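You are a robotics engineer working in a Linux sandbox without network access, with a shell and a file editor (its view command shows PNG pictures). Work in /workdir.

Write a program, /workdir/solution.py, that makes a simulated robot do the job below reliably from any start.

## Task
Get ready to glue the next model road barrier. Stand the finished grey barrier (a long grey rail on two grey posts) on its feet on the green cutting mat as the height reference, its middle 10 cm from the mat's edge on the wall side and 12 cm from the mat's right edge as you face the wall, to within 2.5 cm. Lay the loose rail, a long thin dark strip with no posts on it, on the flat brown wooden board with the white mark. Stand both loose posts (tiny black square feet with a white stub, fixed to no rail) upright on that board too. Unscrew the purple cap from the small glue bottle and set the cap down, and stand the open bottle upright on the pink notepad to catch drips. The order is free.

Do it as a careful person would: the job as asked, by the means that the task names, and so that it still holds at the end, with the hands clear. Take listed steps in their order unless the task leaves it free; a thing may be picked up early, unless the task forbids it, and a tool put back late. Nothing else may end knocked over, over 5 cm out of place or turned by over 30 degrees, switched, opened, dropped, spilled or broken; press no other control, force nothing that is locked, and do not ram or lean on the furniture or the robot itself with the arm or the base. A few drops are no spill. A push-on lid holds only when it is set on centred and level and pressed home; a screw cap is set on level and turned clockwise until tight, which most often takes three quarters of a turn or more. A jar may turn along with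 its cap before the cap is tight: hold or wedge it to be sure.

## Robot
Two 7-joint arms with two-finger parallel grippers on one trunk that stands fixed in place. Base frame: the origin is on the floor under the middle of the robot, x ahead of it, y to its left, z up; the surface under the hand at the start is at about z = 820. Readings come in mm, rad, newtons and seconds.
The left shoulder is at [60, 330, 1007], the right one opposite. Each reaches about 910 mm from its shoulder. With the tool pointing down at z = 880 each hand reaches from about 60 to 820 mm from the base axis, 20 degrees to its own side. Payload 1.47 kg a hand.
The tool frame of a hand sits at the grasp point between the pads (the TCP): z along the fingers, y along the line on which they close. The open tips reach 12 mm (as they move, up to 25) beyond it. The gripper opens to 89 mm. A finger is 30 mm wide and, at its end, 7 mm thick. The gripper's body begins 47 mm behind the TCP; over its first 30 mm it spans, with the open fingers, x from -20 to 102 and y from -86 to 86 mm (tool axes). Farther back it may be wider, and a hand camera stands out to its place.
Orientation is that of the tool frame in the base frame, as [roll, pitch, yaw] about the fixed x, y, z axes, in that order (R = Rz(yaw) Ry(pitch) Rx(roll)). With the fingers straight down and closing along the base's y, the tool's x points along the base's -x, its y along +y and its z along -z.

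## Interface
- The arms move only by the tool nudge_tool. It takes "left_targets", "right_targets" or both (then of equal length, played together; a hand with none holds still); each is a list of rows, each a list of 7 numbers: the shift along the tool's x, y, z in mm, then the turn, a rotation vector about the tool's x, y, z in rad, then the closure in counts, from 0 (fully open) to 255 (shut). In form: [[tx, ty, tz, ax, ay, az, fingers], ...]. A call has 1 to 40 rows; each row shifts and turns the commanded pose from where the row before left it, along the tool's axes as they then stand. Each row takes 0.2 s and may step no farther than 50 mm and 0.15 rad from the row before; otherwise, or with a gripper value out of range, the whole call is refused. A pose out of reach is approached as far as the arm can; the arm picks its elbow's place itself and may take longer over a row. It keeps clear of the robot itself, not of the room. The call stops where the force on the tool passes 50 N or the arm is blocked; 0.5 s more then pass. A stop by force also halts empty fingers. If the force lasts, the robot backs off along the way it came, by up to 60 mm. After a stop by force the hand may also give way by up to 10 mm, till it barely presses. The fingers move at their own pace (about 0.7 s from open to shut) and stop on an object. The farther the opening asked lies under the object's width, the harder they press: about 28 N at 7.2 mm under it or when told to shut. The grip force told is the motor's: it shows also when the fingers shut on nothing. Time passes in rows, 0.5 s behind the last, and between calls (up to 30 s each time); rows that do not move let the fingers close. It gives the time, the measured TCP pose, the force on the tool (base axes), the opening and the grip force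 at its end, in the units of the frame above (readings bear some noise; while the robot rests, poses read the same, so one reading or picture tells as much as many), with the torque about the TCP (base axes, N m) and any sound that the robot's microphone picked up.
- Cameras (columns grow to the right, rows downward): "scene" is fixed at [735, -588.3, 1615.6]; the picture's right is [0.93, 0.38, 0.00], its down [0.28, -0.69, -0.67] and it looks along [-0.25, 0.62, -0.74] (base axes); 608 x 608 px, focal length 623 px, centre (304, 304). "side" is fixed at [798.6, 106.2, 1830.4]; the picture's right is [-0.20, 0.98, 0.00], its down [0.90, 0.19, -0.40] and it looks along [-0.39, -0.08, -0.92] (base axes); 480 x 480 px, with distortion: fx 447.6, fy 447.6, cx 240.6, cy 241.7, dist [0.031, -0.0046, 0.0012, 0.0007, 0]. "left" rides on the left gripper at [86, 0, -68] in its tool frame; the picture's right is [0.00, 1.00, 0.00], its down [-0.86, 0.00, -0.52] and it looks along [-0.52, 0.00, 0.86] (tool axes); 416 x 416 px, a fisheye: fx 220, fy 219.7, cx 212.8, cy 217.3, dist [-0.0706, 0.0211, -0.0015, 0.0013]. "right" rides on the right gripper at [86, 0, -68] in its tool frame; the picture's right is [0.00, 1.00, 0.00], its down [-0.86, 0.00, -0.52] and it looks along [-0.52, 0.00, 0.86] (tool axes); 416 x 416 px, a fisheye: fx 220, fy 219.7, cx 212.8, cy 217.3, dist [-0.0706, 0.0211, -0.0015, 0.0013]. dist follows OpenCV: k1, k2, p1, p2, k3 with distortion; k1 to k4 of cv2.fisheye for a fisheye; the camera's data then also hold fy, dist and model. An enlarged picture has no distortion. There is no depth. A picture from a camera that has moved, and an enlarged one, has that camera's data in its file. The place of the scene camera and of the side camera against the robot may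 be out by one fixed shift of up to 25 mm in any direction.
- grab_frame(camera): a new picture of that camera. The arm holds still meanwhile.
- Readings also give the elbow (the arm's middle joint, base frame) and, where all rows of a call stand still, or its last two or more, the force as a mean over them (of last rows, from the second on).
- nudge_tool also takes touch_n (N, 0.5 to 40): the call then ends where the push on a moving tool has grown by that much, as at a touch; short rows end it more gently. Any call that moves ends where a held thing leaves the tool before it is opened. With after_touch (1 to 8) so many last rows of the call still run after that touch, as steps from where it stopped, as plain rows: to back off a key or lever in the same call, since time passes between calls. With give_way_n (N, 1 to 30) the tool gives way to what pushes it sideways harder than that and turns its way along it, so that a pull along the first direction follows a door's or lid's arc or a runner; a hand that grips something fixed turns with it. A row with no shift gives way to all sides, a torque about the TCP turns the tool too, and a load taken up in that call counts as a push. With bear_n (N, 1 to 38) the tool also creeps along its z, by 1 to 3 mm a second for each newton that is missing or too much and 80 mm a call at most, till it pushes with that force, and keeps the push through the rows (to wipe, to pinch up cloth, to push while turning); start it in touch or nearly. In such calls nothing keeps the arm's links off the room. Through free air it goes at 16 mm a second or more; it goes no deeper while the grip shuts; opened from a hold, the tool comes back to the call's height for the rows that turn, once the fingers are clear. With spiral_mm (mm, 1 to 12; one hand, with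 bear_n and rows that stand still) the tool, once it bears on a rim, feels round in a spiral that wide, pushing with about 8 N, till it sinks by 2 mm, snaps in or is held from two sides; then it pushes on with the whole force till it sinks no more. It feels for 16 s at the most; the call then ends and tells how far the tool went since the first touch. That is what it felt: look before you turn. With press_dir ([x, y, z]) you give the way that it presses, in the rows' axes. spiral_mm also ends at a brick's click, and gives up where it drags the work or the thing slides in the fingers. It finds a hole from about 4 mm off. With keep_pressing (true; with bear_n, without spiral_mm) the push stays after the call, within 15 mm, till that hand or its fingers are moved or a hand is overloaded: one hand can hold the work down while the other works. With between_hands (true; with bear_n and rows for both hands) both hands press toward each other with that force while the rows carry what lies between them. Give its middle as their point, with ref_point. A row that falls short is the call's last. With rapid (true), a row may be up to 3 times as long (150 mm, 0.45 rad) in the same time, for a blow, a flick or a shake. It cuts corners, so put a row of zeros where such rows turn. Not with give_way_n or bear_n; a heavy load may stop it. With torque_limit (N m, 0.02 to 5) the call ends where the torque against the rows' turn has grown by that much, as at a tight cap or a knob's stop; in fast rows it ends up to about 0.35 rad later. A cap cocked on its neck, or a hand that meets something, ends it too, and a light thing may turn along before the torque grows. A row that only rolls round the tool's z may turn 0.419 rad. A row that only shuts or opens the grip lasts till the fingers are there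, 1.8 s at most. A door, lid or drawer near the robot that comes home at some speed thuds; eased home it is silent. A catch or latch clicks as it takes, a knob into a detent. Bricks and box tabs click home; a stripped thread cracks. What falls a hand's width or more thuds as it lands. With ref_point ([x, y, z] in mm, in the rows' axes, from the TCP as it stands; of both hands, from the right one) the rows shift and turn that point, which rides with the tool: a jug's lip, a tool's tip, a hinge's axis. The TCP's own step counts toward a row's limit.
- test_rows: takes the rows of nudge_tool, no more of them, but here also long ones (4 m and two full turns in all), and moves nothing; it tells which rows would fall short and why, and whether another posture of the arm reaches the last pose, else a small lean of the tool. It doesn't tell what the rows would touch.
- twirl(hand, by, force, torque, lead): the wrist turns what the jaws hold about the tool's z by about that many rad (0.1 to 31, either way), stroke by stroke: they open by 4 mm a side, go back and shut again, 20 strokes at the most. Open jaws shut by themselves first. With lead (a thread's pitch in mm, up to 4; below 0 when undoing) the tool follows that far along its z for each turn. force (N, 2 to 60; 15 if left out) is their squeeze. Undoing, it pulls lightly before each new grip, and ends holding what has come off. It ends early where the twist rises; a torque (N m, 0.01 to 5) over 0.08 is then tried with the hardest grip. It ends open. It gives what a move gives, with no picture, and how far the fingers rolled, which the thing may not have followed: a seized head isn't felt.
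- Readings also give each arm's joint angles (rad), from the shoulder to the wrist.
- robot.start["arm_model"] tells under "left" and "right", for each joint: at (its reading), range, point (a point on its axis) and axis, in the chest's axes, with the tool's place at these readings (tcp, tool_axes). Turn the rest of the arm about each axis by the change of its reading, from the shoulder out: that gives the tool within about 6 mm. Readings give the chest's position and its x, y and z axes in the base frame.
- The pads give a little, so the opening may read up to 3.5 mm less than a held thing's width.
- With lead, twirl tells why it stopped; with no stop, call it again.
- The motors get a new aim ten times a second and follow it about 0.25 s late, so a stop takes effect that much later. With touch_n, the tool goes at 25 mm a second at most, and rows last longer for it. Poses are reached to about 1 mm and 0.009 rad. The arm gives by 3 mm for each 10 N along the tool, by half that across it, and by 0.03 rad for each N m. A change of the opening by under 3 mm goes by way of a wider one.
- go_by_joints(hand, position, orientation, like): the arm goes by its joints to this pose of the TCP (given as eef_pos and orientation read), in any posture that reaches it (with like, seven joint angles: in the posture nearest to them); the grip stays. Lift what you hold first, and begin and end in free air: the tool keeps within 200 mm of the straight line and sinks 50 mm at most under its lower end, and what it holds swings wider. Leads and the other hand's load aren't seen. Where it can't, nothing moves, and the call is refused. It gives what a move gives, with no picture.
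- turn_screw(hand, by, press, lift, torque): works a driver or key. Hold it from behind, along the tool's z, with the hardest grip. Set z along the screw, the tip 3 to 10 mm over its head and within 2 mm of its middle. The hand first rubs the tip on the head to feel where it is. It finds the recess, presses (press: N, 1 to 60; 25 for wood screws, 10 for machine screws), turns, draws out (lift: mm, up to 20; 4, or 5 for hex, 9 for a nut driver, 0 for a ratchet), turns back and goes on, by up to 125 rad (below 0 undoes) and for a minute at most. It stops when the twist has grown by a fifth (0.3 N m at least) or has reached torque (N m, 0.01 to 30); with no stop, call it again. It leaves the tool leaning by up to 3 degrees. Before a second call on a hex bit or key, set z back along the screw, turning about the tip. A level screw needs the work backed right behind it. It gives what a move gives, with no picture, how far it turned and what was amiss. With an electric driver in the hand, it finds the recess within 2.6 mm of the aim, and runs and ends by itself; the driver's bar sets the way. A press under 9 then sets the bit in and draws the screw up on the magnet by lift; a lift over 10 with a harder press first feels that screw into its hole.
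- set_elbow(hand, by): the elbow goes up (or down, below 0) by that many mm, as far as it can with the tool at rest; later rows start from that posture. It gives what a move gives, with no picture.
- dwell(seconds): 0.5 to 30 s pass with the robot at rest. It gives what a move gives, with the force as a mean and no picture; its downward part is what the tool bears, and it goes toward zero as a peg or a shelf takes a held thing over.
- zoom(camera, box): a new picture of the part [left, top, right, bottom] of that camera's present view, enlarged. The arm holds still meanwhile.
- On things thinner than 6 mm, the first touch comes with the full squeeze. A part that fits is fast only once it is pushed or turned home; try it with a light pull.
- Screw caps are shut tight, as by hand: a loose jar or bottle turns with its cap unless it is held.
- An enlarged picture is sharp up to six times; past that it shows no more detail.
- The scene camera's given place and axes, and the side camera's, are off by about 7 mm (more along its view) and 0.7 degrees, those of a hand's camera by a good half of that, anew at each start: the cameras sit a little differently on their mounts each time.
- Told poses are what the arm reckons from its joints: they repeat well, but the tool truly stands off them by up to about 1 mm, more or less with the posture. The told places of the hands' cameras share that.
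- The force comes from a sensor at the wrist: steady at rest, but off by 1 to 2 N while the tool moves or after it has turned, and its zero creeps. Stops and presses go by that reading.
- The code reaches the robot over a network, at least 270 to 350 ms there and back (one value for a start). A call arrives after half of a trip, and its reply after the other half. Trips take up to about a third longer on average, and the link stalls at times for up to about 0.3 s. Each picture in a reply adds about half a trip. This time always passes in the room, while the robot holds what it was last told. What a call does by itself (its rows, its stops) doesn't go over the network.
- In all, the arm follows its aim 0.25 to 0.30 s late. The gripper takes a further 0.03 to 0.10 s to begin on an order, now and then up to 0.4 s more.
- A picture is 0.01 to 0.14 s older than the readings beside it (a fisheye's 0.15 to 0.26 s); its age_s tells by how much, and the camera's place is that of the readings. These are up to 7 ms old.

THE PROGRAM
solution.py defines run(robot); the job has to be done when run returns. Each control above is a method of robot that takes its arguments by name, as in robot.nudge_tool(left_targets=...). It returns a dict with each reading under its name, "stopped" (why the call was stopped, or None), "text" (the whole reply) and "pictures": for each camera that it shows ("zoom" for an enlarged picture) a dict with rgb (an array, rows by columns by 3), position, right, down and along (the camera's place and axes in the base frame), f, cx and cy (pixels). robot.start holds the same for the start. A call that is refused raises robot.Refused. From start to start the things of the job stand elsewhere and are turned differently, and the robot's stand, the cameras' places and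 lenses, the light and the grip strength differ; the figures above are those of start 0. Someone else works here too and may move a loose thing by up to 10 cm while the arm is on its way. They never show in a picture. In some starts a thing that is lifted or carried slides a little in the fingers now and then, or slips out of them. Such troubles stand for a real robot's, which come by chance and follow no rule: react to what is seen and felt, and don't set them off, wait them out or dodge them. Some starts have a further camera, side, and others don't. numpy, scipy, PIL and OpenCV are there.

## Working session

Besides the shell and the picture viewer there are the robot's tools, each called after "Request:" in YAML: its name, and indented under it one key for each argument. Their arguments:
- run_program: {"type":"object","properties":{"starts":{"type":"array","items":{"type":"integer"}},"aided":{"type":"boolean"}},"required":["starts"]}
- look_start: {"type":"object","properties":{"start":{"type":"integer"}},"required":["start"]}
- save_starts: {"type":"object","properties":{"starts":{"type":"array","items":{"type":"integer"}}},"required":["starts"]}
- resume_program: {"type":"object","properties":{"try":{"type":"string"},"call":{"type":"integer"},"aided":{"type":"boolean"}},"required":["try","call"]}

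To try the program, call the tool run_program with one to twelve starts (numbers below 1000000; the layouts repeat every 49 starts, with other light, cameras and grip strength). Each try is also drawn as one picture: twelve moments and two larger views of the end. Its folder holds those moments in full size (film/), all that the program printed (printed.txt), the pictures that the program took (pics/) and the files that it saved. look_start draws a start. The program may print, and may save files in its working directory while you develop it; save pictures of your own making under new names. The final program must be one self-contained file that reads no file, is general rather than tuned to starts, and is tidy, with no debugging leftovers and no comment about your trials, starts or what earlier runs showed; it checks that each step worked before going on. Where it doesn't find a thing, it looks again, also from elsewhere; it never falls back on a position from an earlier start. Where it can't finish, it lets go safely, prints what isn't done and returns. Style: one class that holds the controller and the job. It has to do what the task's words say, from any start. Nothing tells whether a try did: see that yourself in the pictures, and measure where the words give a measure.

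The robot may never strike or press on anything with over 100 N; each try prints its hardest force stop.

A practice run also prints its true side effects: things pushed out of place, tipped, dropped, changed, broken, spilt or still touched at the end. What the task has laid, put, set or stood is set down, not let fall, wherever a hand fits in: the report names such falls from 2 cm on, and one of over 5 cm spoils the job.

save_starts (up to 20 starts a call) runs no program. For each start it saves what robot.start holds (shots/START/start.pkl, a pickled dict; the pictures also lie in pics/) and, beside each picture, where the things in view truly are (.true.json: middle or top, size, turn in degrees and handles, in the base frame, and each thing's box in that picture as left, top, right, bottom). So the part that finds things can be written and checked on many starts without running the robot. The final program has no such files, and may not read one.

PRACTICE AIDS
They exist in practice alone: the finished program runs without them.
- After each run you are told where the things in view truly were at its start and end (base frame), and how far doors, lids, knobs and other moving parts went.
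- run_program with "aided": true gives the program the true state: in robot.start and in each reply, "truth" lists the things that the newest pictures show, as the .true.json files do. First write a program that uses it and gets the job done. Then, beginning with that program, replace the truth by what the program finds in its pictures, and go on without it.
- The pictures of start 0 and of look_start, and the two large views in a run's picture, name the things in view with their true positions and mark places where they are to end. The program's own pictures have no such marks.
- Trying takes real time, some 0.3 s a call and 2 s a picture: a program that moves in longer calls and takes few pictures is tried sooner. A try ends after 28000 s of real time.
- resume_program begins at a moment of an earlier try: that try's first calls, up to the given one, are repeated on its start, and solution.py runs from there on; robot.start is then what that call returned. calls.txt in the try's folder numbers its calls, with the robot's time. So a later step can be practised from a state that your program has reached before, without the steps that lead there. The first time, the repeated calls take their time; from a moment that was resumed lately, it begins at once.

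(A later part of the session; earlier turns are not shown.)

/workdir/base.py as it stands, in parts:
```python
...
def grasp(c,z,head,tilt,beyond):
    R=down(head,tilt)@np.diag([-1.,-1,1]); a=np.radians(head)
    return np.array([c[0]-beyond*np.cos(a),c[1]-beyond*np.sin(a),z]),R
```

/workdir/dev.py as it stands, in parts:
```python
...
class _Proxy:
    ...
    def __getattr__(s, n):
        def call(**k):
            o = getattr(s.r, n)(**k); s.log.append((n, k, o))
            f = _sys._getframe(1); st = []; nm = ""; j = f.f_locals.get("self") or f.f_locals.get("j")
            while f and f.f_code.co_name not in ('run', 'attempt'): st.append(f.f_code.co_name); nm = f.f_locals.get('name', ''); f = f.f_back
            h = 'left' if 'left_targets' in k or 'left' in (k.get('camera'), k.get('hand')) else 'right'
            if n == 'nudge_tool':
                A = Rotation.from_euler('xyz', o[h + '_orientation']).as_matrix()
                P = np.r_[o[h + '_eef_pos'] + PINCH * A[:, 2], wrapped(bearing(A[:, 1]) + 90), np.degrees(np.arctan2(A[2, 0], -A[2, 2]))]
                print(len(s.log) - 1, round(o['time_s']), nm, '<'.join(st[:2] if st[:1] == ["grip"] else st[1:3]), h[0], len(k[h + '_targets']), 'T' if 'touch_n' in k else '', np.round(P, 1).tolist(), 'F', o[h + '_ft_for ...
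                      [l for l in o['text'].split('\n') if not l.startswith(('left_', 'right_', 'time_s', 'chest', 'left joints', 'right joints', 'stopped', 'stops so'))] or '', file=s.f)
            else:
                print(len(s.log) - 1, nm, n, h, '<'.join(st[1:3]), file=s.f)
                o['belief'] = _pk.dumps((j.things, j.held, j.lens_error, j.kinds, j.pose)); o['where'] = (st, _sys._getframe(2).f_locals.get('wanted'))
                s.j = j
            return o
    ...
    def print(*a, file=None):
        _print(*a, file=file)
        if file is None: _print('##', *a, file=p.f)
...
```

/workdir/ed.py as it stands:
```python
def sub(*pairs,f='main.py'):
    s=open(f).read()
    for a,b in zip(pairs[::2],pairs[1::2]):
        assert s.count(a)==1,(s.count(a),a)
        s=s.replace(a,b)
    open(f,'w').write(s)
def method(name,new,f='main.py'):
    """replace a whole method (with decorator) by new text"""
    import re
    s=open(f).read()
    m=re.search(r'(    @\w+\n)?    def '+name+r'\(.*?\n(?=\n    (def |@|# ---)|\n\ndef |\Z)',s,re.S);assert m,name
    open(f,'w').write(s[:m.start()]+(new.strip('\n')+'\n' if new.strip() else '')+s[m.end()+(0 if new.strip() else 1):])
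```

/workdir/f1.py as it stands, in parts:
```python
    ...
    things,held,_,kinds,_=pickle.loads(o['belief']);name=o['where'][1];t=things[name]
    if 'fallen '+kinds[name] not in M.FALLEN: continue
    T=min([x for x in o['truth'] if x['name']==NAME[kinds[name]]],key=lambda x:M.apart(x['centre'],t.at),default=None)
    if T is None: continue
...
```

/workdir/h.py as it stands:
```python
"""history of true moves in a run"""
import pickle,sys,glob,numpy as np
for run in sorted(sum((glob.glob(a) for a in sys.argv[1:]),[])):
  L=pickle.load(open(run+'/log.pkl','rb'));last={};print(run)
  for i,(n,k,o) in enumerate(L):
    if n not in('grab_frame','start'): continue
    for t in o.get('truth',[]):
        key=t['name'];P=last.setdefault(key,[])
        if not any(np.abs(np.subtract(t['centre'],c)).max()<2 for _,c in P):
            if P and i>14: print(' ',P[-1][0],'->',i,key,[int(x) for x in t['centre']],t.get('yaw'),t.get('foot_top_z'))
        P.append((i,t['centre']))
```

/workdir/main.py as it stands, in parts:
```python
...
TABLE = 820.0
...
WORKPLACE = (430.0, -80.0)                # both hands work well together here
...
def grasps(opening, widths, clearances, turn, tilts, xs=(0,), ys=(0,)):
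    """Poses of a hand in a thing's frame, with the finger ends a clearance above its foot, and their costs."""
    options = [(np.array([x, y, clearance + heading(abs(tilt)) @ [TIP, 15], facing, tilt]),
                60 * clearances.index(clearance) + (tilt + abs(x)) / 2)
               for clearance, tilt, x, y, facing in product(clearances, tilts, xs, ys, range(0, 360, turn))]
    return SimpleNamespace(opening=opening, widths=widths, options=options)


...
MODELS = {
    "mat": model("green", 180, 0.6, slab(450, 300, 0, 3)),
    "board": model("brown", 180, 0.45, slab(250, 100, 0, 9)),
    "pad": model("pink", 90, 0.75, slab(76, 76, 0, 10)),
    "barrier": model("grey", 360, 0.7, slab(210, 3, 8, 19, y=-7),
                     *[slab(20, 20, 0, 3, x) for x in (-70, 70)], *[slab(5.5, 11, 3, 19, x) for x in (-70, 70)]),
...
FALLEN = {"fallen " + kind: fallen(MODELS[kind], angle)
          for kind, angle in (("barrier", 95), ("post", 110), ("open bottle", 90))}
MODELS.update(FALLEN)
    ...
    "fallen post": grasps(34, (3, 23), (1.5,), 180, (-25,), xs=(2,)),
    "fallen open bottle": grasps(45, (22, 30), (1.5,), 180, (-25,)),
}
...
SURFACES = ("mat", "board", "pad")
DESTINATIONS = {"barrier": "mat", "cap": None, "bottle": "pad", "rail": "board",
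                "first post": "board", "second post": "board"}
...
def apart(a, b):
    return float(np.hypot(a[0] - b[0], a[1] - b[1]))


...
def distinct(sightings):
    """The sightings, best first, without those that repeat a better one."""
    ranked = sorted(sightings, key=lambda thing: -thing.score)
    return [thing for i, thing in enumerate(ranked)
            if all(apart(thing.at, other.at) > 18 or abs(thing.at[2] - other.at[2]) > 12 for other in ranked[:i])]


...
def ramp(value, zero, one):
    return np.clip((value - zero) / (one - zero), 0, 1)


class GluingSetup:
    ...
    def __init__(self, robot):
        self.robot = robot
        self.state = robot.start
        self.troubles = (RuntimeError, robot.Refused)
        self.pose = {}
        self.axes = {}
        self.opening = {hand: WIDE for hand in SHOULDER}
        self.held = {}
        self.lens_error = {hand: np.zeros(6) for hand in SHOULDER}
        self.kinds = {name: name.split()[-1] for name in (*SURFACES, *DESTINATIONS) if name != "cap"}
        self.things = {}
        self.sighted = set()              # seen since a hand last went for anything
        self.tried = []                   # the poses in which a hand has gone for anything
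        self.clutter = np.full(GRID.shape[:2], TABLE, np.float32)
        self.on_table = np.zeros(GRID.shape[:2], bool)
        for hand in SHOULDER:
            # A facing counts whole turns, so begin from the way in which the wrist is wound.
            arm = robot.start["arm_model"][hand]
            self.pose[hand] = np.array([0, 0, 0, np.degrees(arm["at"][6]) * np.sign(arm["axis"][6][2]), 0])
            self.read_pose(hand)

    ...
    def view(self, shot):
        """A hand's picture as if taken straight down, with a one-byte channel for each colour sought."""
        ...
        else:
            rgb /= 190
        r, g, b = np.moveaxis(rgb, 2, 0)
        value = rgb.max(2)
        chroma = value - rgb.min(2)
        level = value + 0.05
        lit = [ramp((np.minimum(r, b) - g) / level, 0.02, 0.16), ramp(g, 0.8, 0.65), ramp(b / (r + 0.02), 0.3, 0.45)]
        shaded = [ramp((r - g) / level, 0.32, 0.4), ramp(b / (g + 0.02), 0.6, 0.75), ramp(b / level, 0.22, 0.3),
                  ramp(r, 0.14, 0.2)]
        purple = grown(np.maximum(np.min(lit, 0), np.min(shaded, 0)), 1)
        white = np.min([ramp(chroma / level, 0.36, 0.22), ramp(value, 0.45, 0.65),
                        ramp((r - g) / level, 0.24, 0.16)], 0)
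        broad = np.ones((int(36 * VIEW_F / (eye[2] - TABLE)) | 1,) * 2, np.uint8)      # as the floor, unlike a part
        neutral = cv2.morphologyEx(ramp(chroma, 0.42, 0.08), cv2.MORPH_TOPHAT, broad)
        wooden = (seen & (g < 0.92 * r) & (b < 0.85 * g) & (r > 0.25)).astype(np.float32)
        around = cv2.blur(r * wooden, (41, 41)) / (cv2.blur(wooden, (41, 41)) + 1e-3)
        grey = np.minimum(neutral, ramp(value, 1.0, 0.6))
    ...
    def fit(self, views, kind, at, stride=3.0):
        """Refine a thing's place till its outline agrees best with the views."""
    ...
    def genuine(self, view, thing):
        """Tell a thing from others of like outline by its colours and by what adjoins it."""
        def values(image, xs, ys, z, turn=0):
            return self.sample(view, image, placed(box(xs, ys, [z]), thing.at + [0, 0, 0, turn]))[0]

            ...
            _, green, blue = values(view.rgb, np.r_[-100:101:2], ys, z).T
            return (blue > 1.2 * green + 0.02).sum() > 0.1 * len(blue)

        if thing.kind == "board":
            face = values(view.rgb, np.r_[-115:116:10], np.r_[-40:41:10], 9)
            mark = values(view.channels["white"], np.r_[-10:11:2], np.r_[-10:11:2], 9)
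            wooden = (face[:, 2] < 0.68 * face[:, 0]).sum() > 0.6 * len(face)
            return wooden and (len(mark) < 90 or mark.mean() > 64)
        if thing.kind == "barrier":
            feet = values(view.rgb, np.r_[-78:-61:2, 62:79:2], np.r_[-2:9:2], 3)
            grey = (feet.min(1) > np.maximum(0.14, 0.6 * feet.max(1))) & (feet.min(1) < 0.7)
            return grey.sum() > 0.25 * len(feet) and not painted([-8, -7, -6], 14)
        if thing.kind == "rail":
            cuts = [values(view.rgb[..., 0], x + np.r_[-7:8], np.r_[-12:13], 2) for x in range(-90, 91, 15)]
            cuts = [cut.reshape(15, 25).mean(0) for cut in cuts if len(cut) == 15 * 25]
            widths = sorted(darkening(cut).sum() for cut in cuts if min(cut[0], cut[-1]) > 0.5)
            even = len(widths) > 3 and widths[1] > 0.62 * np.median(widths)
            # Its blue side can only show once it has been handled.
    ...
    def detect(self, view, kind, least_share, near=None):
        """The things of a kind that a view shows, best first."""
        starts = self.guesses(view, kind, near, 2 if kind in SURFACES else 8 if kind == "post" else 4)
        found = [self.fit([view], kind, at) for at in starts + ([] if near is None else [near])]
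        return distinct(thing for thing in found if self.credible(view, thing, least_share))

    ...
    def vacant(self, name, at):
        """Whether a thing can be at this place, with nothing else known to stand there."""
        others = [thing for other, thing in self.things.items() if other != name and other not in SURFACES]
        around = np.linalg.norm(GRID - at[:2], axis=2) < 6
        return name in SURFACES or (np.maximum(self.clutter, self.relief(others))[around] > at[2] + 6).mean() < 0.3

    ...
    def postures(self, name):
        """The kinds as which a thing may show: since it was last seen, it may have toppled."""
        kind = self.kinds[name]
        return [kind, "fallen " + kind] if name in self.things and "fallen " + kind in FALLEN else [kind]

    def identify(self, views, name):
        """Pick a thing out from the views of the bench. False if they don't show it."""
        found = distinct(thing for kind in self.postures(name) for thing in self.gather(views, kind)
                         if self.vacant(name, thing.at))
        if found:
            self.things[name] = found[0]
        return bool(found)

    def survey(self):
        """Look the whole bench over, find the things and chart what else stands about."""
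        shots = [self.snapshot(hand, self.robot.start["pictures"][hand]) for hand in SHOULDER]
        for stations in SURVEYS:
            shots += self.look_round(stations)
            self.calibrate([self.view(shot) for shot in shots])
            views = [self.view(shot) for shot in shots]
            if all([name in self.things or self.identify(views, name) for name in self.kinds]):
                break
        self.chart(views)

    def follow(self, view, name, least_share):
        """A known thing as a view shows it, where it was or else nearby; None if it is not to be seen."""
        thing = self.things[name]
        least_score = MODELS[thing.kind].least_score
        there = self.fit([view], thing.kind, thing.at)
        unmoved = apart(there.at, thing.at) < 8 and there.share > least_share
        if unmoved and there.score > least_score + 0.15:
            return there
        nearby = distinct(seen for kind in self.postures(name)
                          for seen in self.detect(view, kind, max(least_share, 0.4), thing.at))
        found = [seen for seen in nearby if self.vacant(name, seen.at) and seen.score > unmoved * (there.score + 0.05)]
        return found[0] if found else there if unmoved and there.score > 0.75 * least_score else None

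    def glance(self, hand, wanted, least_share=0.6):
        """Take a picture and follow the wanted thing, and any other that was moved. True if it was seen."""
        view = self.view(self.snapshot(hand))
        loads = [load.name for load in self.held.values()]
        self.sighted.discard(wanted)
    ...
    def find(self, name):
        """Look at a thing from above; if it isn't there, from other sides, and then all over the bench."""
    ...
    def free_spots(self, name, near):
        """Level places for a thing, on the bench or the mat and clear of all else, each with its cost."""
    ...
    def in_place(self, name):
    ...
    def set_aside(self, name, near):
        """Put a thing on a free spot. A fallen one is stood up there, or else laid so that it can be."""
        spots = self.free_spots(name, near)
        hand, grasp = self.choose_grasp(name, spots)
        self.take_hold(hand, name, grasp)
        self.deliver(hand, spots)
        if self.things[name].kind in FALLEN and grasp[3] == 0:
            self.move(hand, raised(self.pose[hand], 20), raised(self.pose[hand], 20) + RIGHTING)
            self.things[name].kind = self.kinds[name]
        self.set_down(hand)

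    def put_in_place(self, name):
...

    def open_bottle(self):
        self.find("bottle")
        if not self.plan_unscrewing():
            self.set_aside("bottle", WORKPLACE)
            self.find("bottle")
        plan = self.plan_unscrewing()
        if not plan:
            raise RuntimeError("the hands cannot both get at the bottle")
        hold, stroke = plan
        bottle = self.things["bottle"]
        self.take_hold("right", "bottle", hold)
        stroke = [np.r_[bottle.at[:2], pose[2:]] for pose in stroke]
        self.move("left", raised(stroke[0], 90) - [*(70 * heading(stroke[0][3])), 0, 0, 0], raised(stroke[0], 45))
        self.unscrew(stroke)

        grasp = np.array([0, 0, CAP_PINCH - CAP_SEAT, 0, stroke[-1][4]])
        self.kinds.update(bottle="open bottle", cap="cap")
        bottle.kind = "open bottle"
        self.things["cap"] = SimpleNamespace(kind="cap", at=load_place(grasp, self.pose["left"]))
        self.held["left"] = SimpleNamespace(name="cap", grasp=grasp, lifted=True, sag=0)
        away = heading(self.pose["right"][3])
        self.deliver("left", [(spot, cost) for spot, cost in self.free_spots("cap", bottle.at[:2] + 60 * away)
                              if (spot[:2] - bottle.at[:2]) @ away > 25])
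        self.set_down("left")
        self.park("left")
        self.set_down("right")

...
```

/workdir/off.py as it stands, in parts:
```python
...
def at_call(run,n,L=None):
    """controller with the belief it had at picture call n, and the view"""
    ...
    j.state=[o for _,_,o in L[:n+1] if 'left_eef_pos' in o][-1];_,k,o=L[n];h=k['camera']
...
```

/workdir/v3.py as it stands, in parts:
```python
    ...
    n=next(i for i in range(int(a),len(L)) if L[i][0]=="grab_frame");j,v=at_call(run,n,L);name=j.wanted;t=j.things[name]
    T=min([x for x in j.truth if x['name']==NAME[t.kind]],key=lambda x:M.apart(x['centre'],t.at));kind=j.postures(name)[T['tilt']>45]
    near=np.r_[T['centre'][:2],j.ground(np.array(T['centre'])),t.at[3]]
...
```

View /workdir/my/a.png

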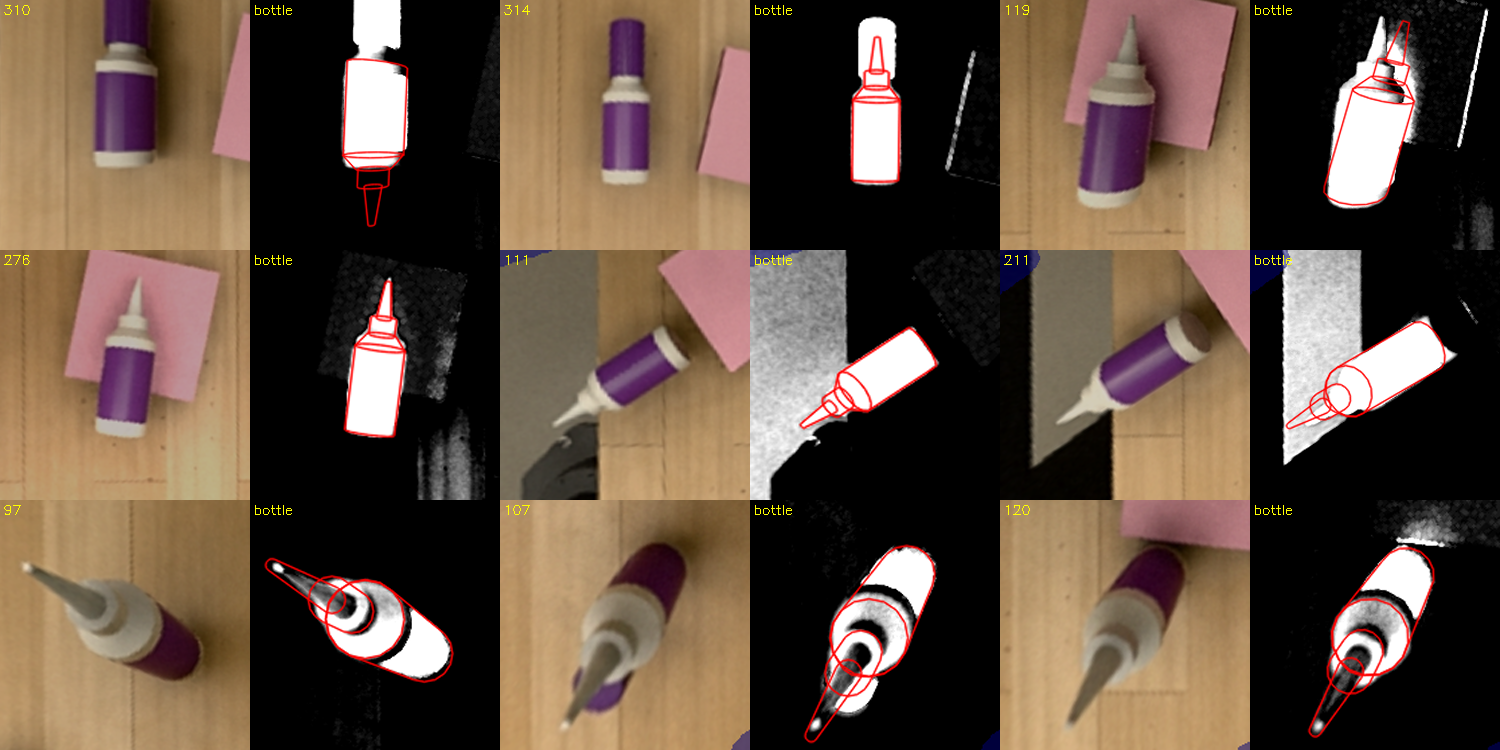

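```bash
cd /workdir && cat > e9.py <<'EOF'
from ed import *
method('follow','''
    def follow(self, view, name, least_share):
        """A known thing as a view shows it, where it was or else nearby; None if it is not to be seen."""
        thing = self.things[name]
        least_score = MODELS[thing.kind].least_score
        there = self.fit([view], thing.kind, thing.at)
        unmoved = apart(there.at, thing.at) < 8 and there.share > least_share
        trust = unmoved * (there.score - 0.15 * (not self.genuine(view, there)))
        if trust > least_score + 0.15:
            return there
        kinds = self.guises(name) if view.eye[2] > TABLE + 200 else [thing.kind]      # a close view confuses them
        nearby = distinct(seen for kind in kinds for seen in self.detect(view, kind, max(least_share, 0.4), thing.at))
        for seen in nearby:
            if seen.score > trust + 0.05 and (apart(seen.at, thing.at) < 8 or self.vacant(name, seen.at)):
                return seen
        return there if unmoved and there.score > 0.75 * least_score else None
''')
method('postures','''
    def guises(self, name):
        """The kinds as which a thing may show: once known, it may have been opened or have toppled."""
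        noun = name.split()[-1]
        return [kind for kind in MODELS if kind.endswith(noun)] if name in self.things else [noun]
''')
method('settle','''
    def find_upright(self, name):
        self.find(name)
        for _ in range(2):
            if self.things[name].kind in FALLEN:
                self.set_aside(name, self.things[name].at[:2])
                self.find(name)
        if self.things[name].kind in FALLEN:
            raise RuntimeError(f"the {name} does not stand up")

    def settle(self, name):
        """See whether a thing is in its place, and bring it there if not. True if it was there already."""
        if name in ("cap", "bottle"):
            self.find_upright("bottle")
            if self.things["bottle"].kind == "bottle":
                self.open_bottle()
                self.find("cap")
                return False
        if DESTINATIONS[name]:
            self.find(DESTINATIONS[name])
        self.find_upright(name)
        if self.in_place(name):
            return True
        if DESTINATIONS[name]:
            self.put_in_place(name)
        else:
            self.set_aside(name, self.things[name].at[:2])
        self.find_upright(name)
        if not self.in_place(name):
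            raise RuntimeError(f"the {name} did not end in its place")
        return False
''')
sub('self.postures(name)','self.guises(name)',
'''        self.kinds = {name: name.split()[-1] for name in (*SURFACES, *DESTINATIONS) if name != "cap"}
''','',
'''            if all([name in self.things or self.identify(views, name) for name in self.kinds]):
''','''            sought = [name for name in (*SURFACES, *DESTINATIONS) if name not in (*self.things, "cap")]
            if all([self.identify(views, name) for name in sought]):
''',
'''        self.kinds.update(bottle="open bottle", cap="cap")
''','',
'''    def open_bottle(self):
        self.find("bottle")
''','''    def open_bottle(self):
''',
'''            self.set_aside("bottle", WORKPLACE)
            self.find("bottle")
''','''            self.set_aside("bottle", WORKPLACE)
            self.find_upright("bottle")
''',
'''(("barrier", 95), ("post", 110), ("open bottle", 90))''','''(("barrier", 95), ("post", 110), ("bottle", 90), ("open bottle", 90))''',
'''    "fallen open bottle":''','''    "fallen bottle": grasps(45, (22, 30), (1.5,), 180, (-25,)),
    "fallen open bottle":''',
'''        spots = self.free_spots(name, near)
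''','''        thing, spots = self.things[name], self.free_spots(name, near)
''',
'''        if self.things[name].kind in FALLEN and grasp[3] == 0:''','''        if thing.kind in FALLEN and grasp[3] == 0:''',
'''            self.things[name].kind = self.kinds[name]
''','''            thing.kind = thing.kind.removeprefix("fallen ")
''',
'''        if thing.kind == "barrier":
            feet''','''        if thing.kind.endswith("bottle"):
            x, _, z = MODELS[thing.kind].parts[2].mean(0)
            neck = values(view.channels["purple"], x + np.r_[-3:4], np.r_[-3:4], z)
            return ((neck > 127).sum() > 0.5 * len(neck)) != ("open" in thing.kind)
        if thing.kind == "barrier":
            feet''')
sub('j.lens_error, j.kinds, j.pose','j.lens_error, None, j.pose',f='dev.py')
sub("    if 'fallen '+kinds[name] not in M.FALLEN: continue\n","    if 'fallen '+name.split()[-1] not in M.FALLEN: continue\n","NAME[kinds[name]]","NAME[t.kind]","j.postures","j.guises",f='f1.py')
sub("kind=j.postures(name)[T['tilt']>45]","kind='fallen '*(T['tilt']>45)+t.kind.removeprefix('fallen ')",f='v3.py')
EOF
python e9.py; python --version; cat g2.py; python - <<'EOF'
from off import *
for run,n in(('runs/016_start53',119),('runs/016_start57',294),('runs/016_start59',120),('runs/016_start59',107),('runs/018_start24',97)):
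    j,v=at_call(run,n);r,g,b=np.moveaxis(v.rgb,2,0);m=(v.channels['purple']>128)&v.seen
    m=cv2.erode(m.astype('u1'),np.ones((3,3)))>0
    print(run,n,np.histogram(g[m],np.arange(0,.6,.04))[0])
EOF
```

```text
Python 3.13.15
"""summary of glances: per kind/context, score range, genuine failures, errors"""
from off import *
from multiprocessing import Pool
from collections import defaultdict
def work(run):
    L=pickle.load(open(run+'/log.pkl','rb'));out=[]
    for n,(f,k,o) in enumerate(L):
        if f=='grab_frame' and o['where'][1]:
            j,v=at_call(run,n,L);t=j.things[j.wanted];g=j.fit([v],t.kind,t.at);e=np.linalg.norm(err(g,j.truth))
            if e<15 or e>900: out.append(((t.kind,j.where[2][:4],int(t.at[2]>821)),g.score,g.share,j.genuine(v,g),e if e<900 else 0,f"{run[6:8]}.{run[14:]}:{n}"))
    return out
cv2.setNumThreads(1);D=defaultdict(list)
for o in sum(Pool(2).map(work,sorted(sum((glob.glob(a) for a in sys.argv[1:]),[])),1),[]): D[o[0]].append(o[1:])
for k,v in sorted(D.items()):
    a=np.array([x[:4] for x in v],float);print(*k,len(v),f"score {a[:,0].min():.2f}({v[a[:,0].argmin()][4]})-{np.median(a[:,0]):.2f} share {a[:,1].min():.2f} err {np.median(a[:,3]):.1f}-{a[:,3].max():.1f}({v[a[:,3].argmax()][4]})",'not genuine:',int((a[:,2]==0).sum()),*[x[4] for x in v if not x[2]][:4])
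runs/016_start53 119 [  0 234 953 877 682 716 590 462 355 296 228 242  97  19]
runs/016_start57 294 [125 930 936 603 614 615 355 326 213  53  44  17   2   0]
runs/016_start59 120 [723 291 166  96  45  19  18  16  81 104  72  55  76  65]
runs/016_start59 107 [614 362 154  90  83  40  92 175  33  20   7   4   5   1]
runs/018_start24 97 [407 861 269 119  51  24   5   0   0   0   0   0   0   0]
```

```bash
cd /workdir && python g2.py 'runs/01[4-5789]*' | grep -E "bottle|cap"; python - <<'EOF'
from ed import *
sub('''                  ramp(r, 0.14, 0.2)]''','''                  ramp(r, 0.14, 0.2), ramp(g, 0.33, 0.25)]''')
EOF
python g2.py 'runs/01[4-5789]*'; python v3.py runs/016_start53 119 272 runs/016_start57 122 294
```

```text
bottle find 0 37 score 0.96(15.56:65)-0.98 share 1.00 err 1.0-3.2(17.67:50) not genuine: 0
bottle take 0 37 score 0.69(15.54:39)-0.77 share 0.94 err 1.4-3.6(18.24:58) not genuine: 0
cap find 0 55 score 0.97(15.56:191)-0.98 share 1.00 err 1.1-2.5(17.67:91) not genuine: 0
open bottle find 1 36 score 0.76(14.10:95)-0.96 share 1.00 err 1.1-3.2(17.67:108) not genuine: 0
open bottle take 0 37 score 0.67(18.23:82)-0.74 share 1.00 err 1.1-2.6(15.54:82) not genuine: 0
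barrier find 0 40 score 0.26(18.24:38)-0.90 share 1.00 err 0.9-13.3(18.24:38) not genuine: 0
barrier find 1 39 score 0.76(14.14:34)-0.81 share 1.00 err 0.9-2.3(19.24:39) not genuine: 0
barrier take 0 41 score 0.80(14.17:166)-0.90 share 0.68 err 1.2-4.1(14.17:166) not genuine: 0
barrier take 1 1 score 0.74(14.17:41)-0.74 share 0.89 err 4.3-4.3(14.17:41) not genuine: 0
board find 0 55 score 0.66(18.26:168)-0.80 share 0.99 err 1.7-3.6(17.55:169) not genuine: 0
board put_ 0 110 score 0.49(18.26:117)-0.74 share 0.37 err 3.3-6.3(17.55:152) not genuine: 0
bottle find 0 37 score 0.96(15.56:65)-0.98 share 1.00 err 1.0-3.2(17.67:50) not genuine: 0
bottle take 0 37 score 0.69(15.54:39)-0.77 share 0.94 err 1.4-3.6(18.24:58) not genuine: 0
cap find 0 55 score 0.97(15.56:191)-0.98 share 1.00 err 1.1-2.5(17.67:91) not genuine: 0
mat find 0 80 score 0.89(18.23:165)-0.95 share 0.80 err 1.1-3.0(14.17:35) not genuine: 0
mat put_ 0 37 score 0.92(17.67:42)-0.98 share 0.20 err 1.4-3.6(14.17:173) not genuine: 0
open bottle find 1 36 score 0.85(14.10:95)-0.96 share 1.00 err 1.1-3.2(17.67:108) not genuine: 0
open bottle take 0 37 score 0.67(18.23:82)-0.74 share 1.00 err 1.2-2.7(15.54:82) not genuine: 0
pad find 0 71 score 0.89(14.10:80)-0.96 share 1.00 err 1.2-3.0(17.67:180) not genuine: 0
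pad put_ 0 36 score 0.86(14.10:89)-0.96 share 0.61 err 1.7-3.1(14.12:91) not genuine: 0
post find 0 47 score 0.89(18.27:144)-0.91 share 1.00 err 1.4-2.5(19.56:156) not genuine: 0
post find 1 74 score 0.89(15.49:156)-0.91 share 1.00 err 1.2-3.1(18.20:155) not genuine: 0
post take 0 74 score 0.86(14.18:124)-0.88 share 1.00 err 1.2-4.7(17.65:132) not genuine: 0
rail find 1 75 score 0.72(14.8:124)-0.91 share 1.00 err 1.3-2.6(19.56:131) not genuine: 0
rail take 1 37 score 0.91(17.98:102)-0.92 share 0.55 err 2.0-4.2(17.65:111) not genuine: 0
119 bottle true [394.0, -458.0, 843.0] 6.0 90 [825.0, 862.0] -> fallen open bottle [ 393.1 -447.9  830.   -83.5] 0.7 1.0 True
272 bottle true [394.0, -458.0, 843.0] 6.0 90 [825.0, 862.0] -> fallen open bottle [ 393.1 -447.5  830.   -83.4] 0.68 1.0 True
122 bottle true [466.0, -421.0, 843.0] -21.0 90 [825.0, 862.0] -> fallen open bottle [ 469.5 -411.8  830.  -111.6] 0.71 1.0 True
294 bottle true [466.0, -421.0, 843.0] -21.0 90 [825.0, 862.0] -> fallen open bottle [ 469.6 -411.8  830.   248.6] 0.7 1.0 True
```

```bash
cd /workdir && python - <<'EOF'
from ed import *
sub('''    def open_bottle(self):
''','''    def open_bottle(self):
        self.things.pop("cap", None)
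''')
EOF
(cat main.py; echo "DROPS={'barrier':1,'bottle':1,'first post':1,'second post':1};MODE='topple'"; cat drop.py dev.py) > solution.py; python -c "import solution"
```

```text
(no output)
```

Request:
run_program:
  starts: [51,55,57,59]
  aided: true

```text
start 51: the program ran to its end; ended at 704 s after 314 calls; force stops 0; side effects: none; picture: runs/020_start51/film.png
truly, at the start (base frame, mm): grey model barrier middle [364.0, -155.0, 829.0], turned -90.0 degrees; cutting mat middle [715.0, 0.0, 821.0], turned -90.0 degrees; barrier rail middle [380.0, 280.0, 852.0], turned -90.0 degrees; diorama base board middle [490.0, 50.0, 824.0], turned -90.0 degrees; super glue bottle middle [480.0, -160.0, 862.0], turned -90.0 degrees; sticky notes middle [460.0, -260.0, 825.0], turned -168.0 degrees; barrier post middle [314.0, 82.0, 829.0], turned -95.0 degrees; barrier post middle [315.0, -52.0, 829.0], turned -125.0 degrees; super glue cap middle [480.0, -160.0, 892.0], turned -90.0 degrees; sanding block middle [380.0, 280.0, 835.0], turned 0.0 degrees; pigment dish middle [600.0, -290.0, 826.0], turned -90.0 degrees; brown paint dish middle [690.0, -290.0, 826.0], turned -90.0 degrees; scouring sponge middle [630.0, -480.0, 836.0]; glued barrier rail middle [690.0, 59.0, 836.0], turned -106.0 degrees; red paint brush middle [680.0, -360.0, 825.0], turned 0.0 degrees; primer spray button middle [630.0, -585.0, 972.0], slid to -0.0 (shut 0.0, open 3.0)
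truly, at the end (base frame, mm): grey model barrier middle [764.0, -104.0, 832.0], turned 21.0 degrees; cutting mat middle [715.0, 0.0, 821.0], turned -90.0 degrees; barrier rail middle [461.0, 50.0, 831.0], turned -90.0 degrees; diorama base board middle [490.0, 50.0, 824.0], turned -90.0 degrees; super glue bottle middle [461.0, -261.0, 872.0], turned 91.0 degrees; sticky notes middle [460.0, -260.0, 825.0], turned -168.0 degrees; barrier post middle [511.0, 129.0, 838.0], turned 152.0 degrees; barrier post middle [510.0, -27.0, 838.0], turned 150.0 degrees; sanding block middle [380.0, 280.0, 835.0], turned 0.0 degrees; rusty model barrier middle [600.0, 460.0, 829.0], turned -90.0 degrees; primer spray button middle [630.0, -585.0, 972.0], slid to -0.0 (shut 0.0, open 3.0); pigment dish middle [600.0, -290.0, 826.0], turned -90.0 degrees; scouring sponge middle [630.0, -480.0, 836.0]; primer can middle [630.0, -585.0, 891.0], turned -90.0 degrees; super glue cap middle [386.0, -110.0, 836.0], turned -169.0 degrees; black pigment brush middle [680.0, -395.0, 825.0], turned 0.0 degrees
truly, parts that move: primer spray button slides from 0 (shut) to 3 (open) mm: -0 at the start, -0 to -0 on the way, -0 at the end; height gauge head slides from 0 (shut) to 95 (open) mm: 60 at the start, 60 to 60 on the way, 60 at the end
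Trouble: test drop barrier
Trouble: test topple bottle
Trouble: there is no way to carry the bottle
Trouble: test topple first post
Trouble: test topple second post
Everything is in its place.

start 55: the program ran to its end; ended at 572 s after 262 calls; force stops 0; side effects: none; picture: runs/020_start55/film.png
truly, at the start (base frame, mm): grey model barrier middle [471.0, -257.0, 829.0], turned -90.0 degrees; cutting mat middle [765.0, 50.0, 821.0], turned -90.0 degrees; barrier rail middle [430.0, 330.0, 852.0], turned -90.0 degrees; diorama base board middle [540.0, 100.0, 824.0], turned -90.0 degrees; super glue bottle middle [530.0, -110.0, 862.0], turned -90.0 degrees; sticky notes middle [546.0, -330.0, 825.0], turned -122.0 degrees; barrier post middle [458.0, 132.0, 829.0], turned 35.0 degrees; barrier post middle [381.0, 48.0, 829.0], turned -124.0 degrees; super glue cap middle [530.0, -110.0, 892.0], turned -90.0 degrees; sanding block middle [430.0, 330.0, 835.0], turned 0.0 degrees; glued barrier rail middle [740.0, 109.0, 836.0], turned -106.0 degrees; glued barrier post middle [730.0, 41.0, 832.0], turned -100.0 degrees; pigment dish middle [650.0, -240.0, 826.0], turned -90.0 degrees
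truly, at the end (base frame, mm): grey model barrier middle [815.0, -55.0, 832.0], turned -160.0 degrees; cutting mat middle [765.0, 50.0, 821.0], turned -90.0 degrees; barrier rail middle [513.0, 99.0, 831.0], turned -90.0 degrees; diorama base board middle [540.0, 100.0, 824.0], turned -90.0 degrees; super glue bottle middle [546.0, -331.0, 872.0], turned 104.0 degrees; sticky notes middle [546.0, -330.0, 825.0], turned -122.0 degrees; barrier post middle [563.0, 20.0, 838.0], turned 121.0 degrees; barrier post middle [561.0, 181.0, 838.0], turned -76.0 degrees; sanding block middle [430.0, 330.0, 835.0], turned 0.0 degrees; primer spray button middle [680.0, -535.0, 972.0], slid to -0.0 (shut 0.0, open 3.0); rusty model barrier middle [650.0, 510.0, 829.0], turned -90.0 degrees; primer can middle [680.0, -535.0, 891.0], turned -90.0 degrees; scouring sponge middle [680.0, -430.0, 836.0]; pigment dish middle [650.0, -240.0, 826.0], turned -90.0 degrees; super glue cap middle [450.0, -74.0, 836.0], turned -173.0 degrees; pencil middle [740.0, 315.0, 824.0], turned 2.0 degrees
truly, parts that move: primer spray button slides from 0 (shut) to 3 (open) mm: -0 at the start, -0 to -0 on the way, -0 at the end
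Trouble: test drop barrier
Trouble: test topple bottle
Trouble: test topple first post
Trouble: test topple second post
Everything is in its place.

start 57: the program ran to its end; ended at 713 s after 324 calls; force stops 0; side effects: none; picture: runs/020_start57/film.png
truly, at the start (base frame, mm): grey model barrier middle [486.0, -206.0, 829.0], turned -90.0 degrees; cutting mat middle [765.0, 0.0, 821.0], turned -90.0 degrees; barrier rail middle [430.0, 280.0, 852.0], turned -90.0 degrees; diorama base board middle [531.0, 78.0, 824.0], turned -104.0 degrees; super glue bottle middle [530.0, -160.0, 862.0], turned -90.0 degrees; sticky notes middle [466.0, -451.0, 825.0], turned -56.0 degrees; barrier post middle [354.0, 59.0, 829.0], turned 94.0 degrees; barrier post middle [384.0, -11.0, 829.0], turned 172.0 degrees; super glue cap middle [530.0, -160.0, 892.0], turned -90.0 degrees; sanding block middle [430.0, 280.0, 835.0], turned 0.0 degrees
truly, at the end (base frame, mm): grey model barrier middle [816.0, -107.0, 832.0], turned -171.0 degrees; cutting mat middle [765.0, 0.0, 821.0], turned -90.0 degrees; barrier rail middle [503.0, 85.0, 831.0], turned -104.0 degrees; diorama base board middle [531.0, 78.0, 824.0], turned -104.0 degrees; super glue bottle middle [466.0, -451.0, 872.0], turned 79.0 degrees; sticky notes middle [466.0, -451.0, 825.0], turned -56.0 degrees; barrier post middle [571.0, 151.0, 838.0], turned -15.0 degrees; barrier post middle [532.0, -5.0, 838.0], turned 136.0 degrees; sanding block middle [430.0, 280.0, 835.0], turned 0.0 degrees; rusty model barrier middle [650.0, 460.0, 829.0], turned -90.0 degrees; primer spray button middle [680.0, -585.0, 972.0], slid to -0.0 (shut 0.0, open 3.0); pigment dish middle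 [650.0, -290.0, 826.0], turned -90.0 degrees; scouring sponge middle [680.0, -480.0, 836.0]; primer can middle [680.0, -585.0, 891.0], turned -90.0 degrees; super glue cap middle [467.0, -94.0, 836.0], turned -124.0 degrees; black pigment brush middle [730.0, -395.0, 825.0], turned 0.0 degrees
truly, parts that move: primer spray button slides from 0 (shut) to 3 (open) mm: -0 at the start, -0 to -0 on the way, -0 at the end; height gauge head slides from 0 (shut) to 95 (open) mm: 60 at the start, 60 to 60 on the way, 60 at the end
Trouble: test drop barrier
Trouble: the barrier is not where it was
Trouble: test topple bottle
Trouble: test topple first post
Trouble: test topple second post
Everything is in its place.

start 59: the program ran to its end; ended at 673 s after 304 calls; force stops 0; side effects: none; picture: runs/020_start59/film.png
truly, at the start (base frame, mm): grey model barrier middle [378.0, -275.0, 829.0], turned -90.0 degrees; cutting mat middle [765.0, 0.0, 821.0], turned -90.0 degrees; barrier rail middle [430.0, 280.0, 852.0], turned -90.0 degrees; diorama base board middle [521.0, 101.0, 824.0], turned -93.0 degrees; super glue bottle middle [530.0, -160.0, 862.0], turned -90.0 degrees; sticky notes middle [565.0, -498.0, 825.0], turned -84.0 degrees; barrier post middle [365.0, 22.0, 829.0], turned 25.0 degrees; barrier post middle [378.0, -68.0, 829.0], turned 37.0 degrees; super glue cap middle [530.0, -160.0, 892.0], turned -90.0 degrees; sanding block middle [430.0, 280.0, 835.0], turned 0.0 degrees; pigment dish middle [650.0, -290.0, 826.0], turned -90.0 degrees; brown paint dish middle [740.0, -290.0, 826.0], turned -90.0 degrees; red paint brush middle [730.0, -360.0, 825.0], turned 0.0 degrees; scouring sponge middle [680.0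, -480.0, 836.0]
truly, at the end (base frame, mm): grey model barrier middle [810.0, -107.0, 832.0], turned 10.0 degrees; cutting mat middle [765.0, 0.0, 821.0], turned -90.0 degrees; barrier rail middle [493.0, 102.0, 831.0], turned -93.0 degrees; diorama base board middle [521.0, 101.0, 824.0], turned -93.0 degrees; super glue bottle middle [567.0, -497.0, 872.0], turned 92.0 degrees; sticky notes middle [565.0, -498.0, 825.0], turned -84.0 degrees; barrier post middle [547.0, 179.0, 838.0], turned 57.0 degrees; barrier post middle [537.0, 22.0, 838.0], turned 87.0 degrees; sanding block middle [430.0, 280.0, 835.0], turned 0.0 degrees; rusty model barrier middle [650.0, 460.0, 829.0], turned -90.0 degrees; primer spray button middle [680.0, -585.0, 972.0], slid to -0.0 (shut 0.0, open 3.0); pigment dish middle [650.0, -290.0, 826.0], turned -90.0 degrees; scouring sponge middle [680.0, -480.0, 836.0]; primer can middle [680.0, -585.0, 891.0], turned -90.0 degrees; super glue cap middle [529.0, -78.0, 836.0], turned -78.0 degrees; black pigment brush middle [730.0, -395.0, 825.0], turned 0.0 degrees
truly, parts that move: primer spray button slides from 0 (shut) to 3 (open) mm: -0 at the start, -0 to -0 on the way, -0 at the end; height gauge head slides from 0 (shut) to 95 (open) mm: 60 at the start, 60 to 60 on the way, 60 at the end
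Trouble: test drop barrier
Trouble: test topple bottle
Trouble: there is no way to carry the bottle
Trouble: test topple first post
Trouble: the first post is not where it was
Trouble: test topple second post
Everything is in its place.
```

```bash
cd /workdir && sed -i "s/t.get('foot_top_z')/'tilt',t.get('tilt')/" h.py && python h.py runs/020_start51 runs/020_start59 | grep -v -E "blue|8[56]., .* tilt 0" | cut -c1-100; for s in 51 59; do grep -B3 -A3 -E "^## .*(no way)" runs/020_start$s/trace.txt | cut -c1-150; done; grep -h -E "out of reach|heard" runs/020*/trace.txt | cut -c1-300; grep -h -E "set_aside<find_up|grip<close_on|feel_down<set" runs/020_start51/trace.txt | grep -B1 -A1 "set_aside<find_up" | cut -c1-130
```

```text
runs/020_start51
  21 -> 32 grey model barrier [424, -3, 829] -90.0 tilt 93
  38 -> 53 grey model barrier [378, -17, 829] 90.0 tilt 0
  57 -> 67 grey model barrier [764, -105, 848] 20.0 tilt 1
  67 -> 73 grey model barrier [764, -104, 832] 21.0 tilt 0
  78 -> 111 super glue cap [386, -110, 836] -169.0 tilt 0
  113 -> 128 super glue bottle [473, -142, 834] -80.0 tilt 90
  132 -> 144 super glue bottle [472, -139, 834] -79.0 tilt 90
  153 -> 161 barrier rail [460, 49, 851] -90.0 tilt 3
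  161 -> 167 barrier rail [461, 50, 830] -90.0 tilt 0
  190 -> 190 barrier post [333, -68, 829] 150.0 tilt 0
  207 -> 207 barrier post [509, -28, 858] 150.0 tilt 0
  213 -> 213 barrier post [510, -27, 838] 150.0 tilt 0
  219 -> 236 barrier post [336, 44, 829] 167.0 tilt 0
  241 -> 250 barrier post [511, 129, 858] 152.0 tilt 0
  250 -> 256 barrier post [511, 129, 838] 152.0 tilt 0
  266 -> 289 super glue bottle [456, -159, 862] 104.0 tilt 0
  291 -> 299 super glue bottle [461, -261, 892] 91.0 tilt 0
  299 -> 305 super glue bottle [461, -261, 872] 91.0 tilt 0
runs/020_start59
  22 -> 33 grey model barrier [606, -234, 831] -121.0 tilt 175
  37 -> 46 grey model barrier [811, -107, 854] 10.0 tilt 178
  46 -> 52 grey model barrier [810, -107, 832] 10.0 tilt 180
  56 -> 93 super glue cap [529, -78, 836] -78.0 tilt 0
  97 -> 113 super glue bottle [489, -176, 834] -69.0 tilt 90
  117 -> 129 super glue bottle [488, -174, 833] -69.0 tilt 90
  138 -> 146 barrier rail [493, 101, 855] -93.0 tilt 0
  146 -> 152 barrier rail [493, 102, 831] -93.0 tilt 0
  175 -> 175 barrier post [423, -49, 829] 82.0 tilt 0
  184 -> 184 barrier post [473, -86, 829] 82.0 tilt 0
  190 -> 207 barrier post [403, -49, 829] 42.0 tilt 0
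  211 -> 220 barrier post [546, 180, 857] 57.0 tilt 0
  220 -> 226 barrier post [547, 179, 838] 57.0 tilt 0
  236 -> 252 super glue bottle [504, -158, 862] 95.0 tilt 0
  256 -> 265 super glue bottle [566, -497, 892] 92.0 tilt 0
  265 -> 271 super glue bottle [567, -497, 872] 92.0 tilt 0
  292 -> 292 barrier post [537, 22, 858] 87.0 tilt 1
  298 -> 298 barrier post [537, 22, 838] 87.0 tilt 0
134 338 bottle grip<close_on l 2  [483.3, -137.0, 882.5, -169.5, -24.7] F [0.1, -0.3, -0.1] w 44.8 0.0  
135 341 bottle close_on<take_hold l 9 T [483.7, -137.4, 837.5, -169.5, -24.8] F [0.1, -0.2, 0.1] w 44.8 0.1  
136 343 bottle grip<close_on l 2  [483.6, -137.1, 837.3, -169.5, -24.7] F [0.1, 0.2, 0.1] w 26.8 24.2  
## Trouble: there is no way to carry the bottle
137 345  feel_down<set_down l 6 T [483.6, -137.3, 837.4, -169.5, -25.0] F [-0.1, 0.1, 0.6] w 26.8 24.4 stopped in row 4 (left hand): touch 
138 346  feel_down<set_down l 6 T [483.7, -137.4, 837.4, -169.5, -25.0] F [0.0, 0.1, 0.7] w 26.8 23.9 stopped in row 4 (left hand): touch 
139 348  grip<set_down l 2  [483.7, -137.3, 837.4, -169.5, -25.0] F [0.0, 0.1, -0.1] w 44.8 0.0  
119 293 bottle grip<close_on l 2  [500.1, -168.9, 881.8, -158.8, -24.9] F [-0.9, 2.3, 0.3] w 44.9 0.2  
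120 295 bottle close_on<take_hold l 9 T [501.2, -168.5, 838.4, -158.8, -24.9] F [0.1, -0.3, -0.1] w 44.9 0.1  
121 297 bottle grip<close_on l 2  [500.7, -168.3, 838.1, -158.8, -24.9] F [0.4, 0.0, 0.3] w 26.9 27.7  
## Trouble: there is no way to carry the bottle
122 299  feel_down<set_down l 7 T [500.8, -168.4, 837.6, -158.8, -24.9] F [0.5, -0.3, 0.0] w 26.9 27.9 stopped in row 3 (left hand): touch 
123 300  feel_down<set_down l 6 T [500.8, -168.5, 837.6, -158.8, -24.9] F [0.0, 0.3, 0.4] w 26.9 27.7 stopped in row 4 (left hand): touch 
124 302  grip<set_down l 2  [500.7, -168.6, 837.6, -158.8, -25.2] F [0.0, 0.3, 0.0] w 44.4 0.1  
27 81 barrier _dropping<deliver r 14  [645.2, -152.5, 862.0, 59.9, 25.0] F [0.6, -0.1, -0.4] w 20.0 0.0  ['heard: thud']
42 115 barrier grip<close_on l 2  [422.9, -68.9, 841.4, 179.3, -24.9] F [-0.1, -0.3, 0.3] w 19.6 24.1  
46 129 barrier set_aside<find_upright l 13  [371.9, 55.0, 881.6, -0.4, 65.3] F [0.1, 0.4, 0.1] w 19.6 24.2  
48 138 barrier feel_down<set_down l 26 T [371.2, 54.5, 837.9, -0.4, 65.2] F [-0.2, 0.2, 0.1] w 19.6 24.4 stopped in row 26 (left h
--
270 618 cap grip<close_on l 2  [482.3, -133.7, 838.2, -168.8, -25.4] F [0.0, 0.1, -0.1] w 26.8 24.1  
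280 638 cap set_aside<find_upright l 13  [451.5, -160.6, 878.7, 29.9, 65.3] F [0.4, 1.0, -0.3] w 26.8 24.1  
282 642 cap feel_down<set_down l 26 T [452.1, -160.6, 851.3, 29.9, 65.2] F [-0.4, 0.0, -0.4] w 26.8 24.1 stopped in row 8 (left ha
```

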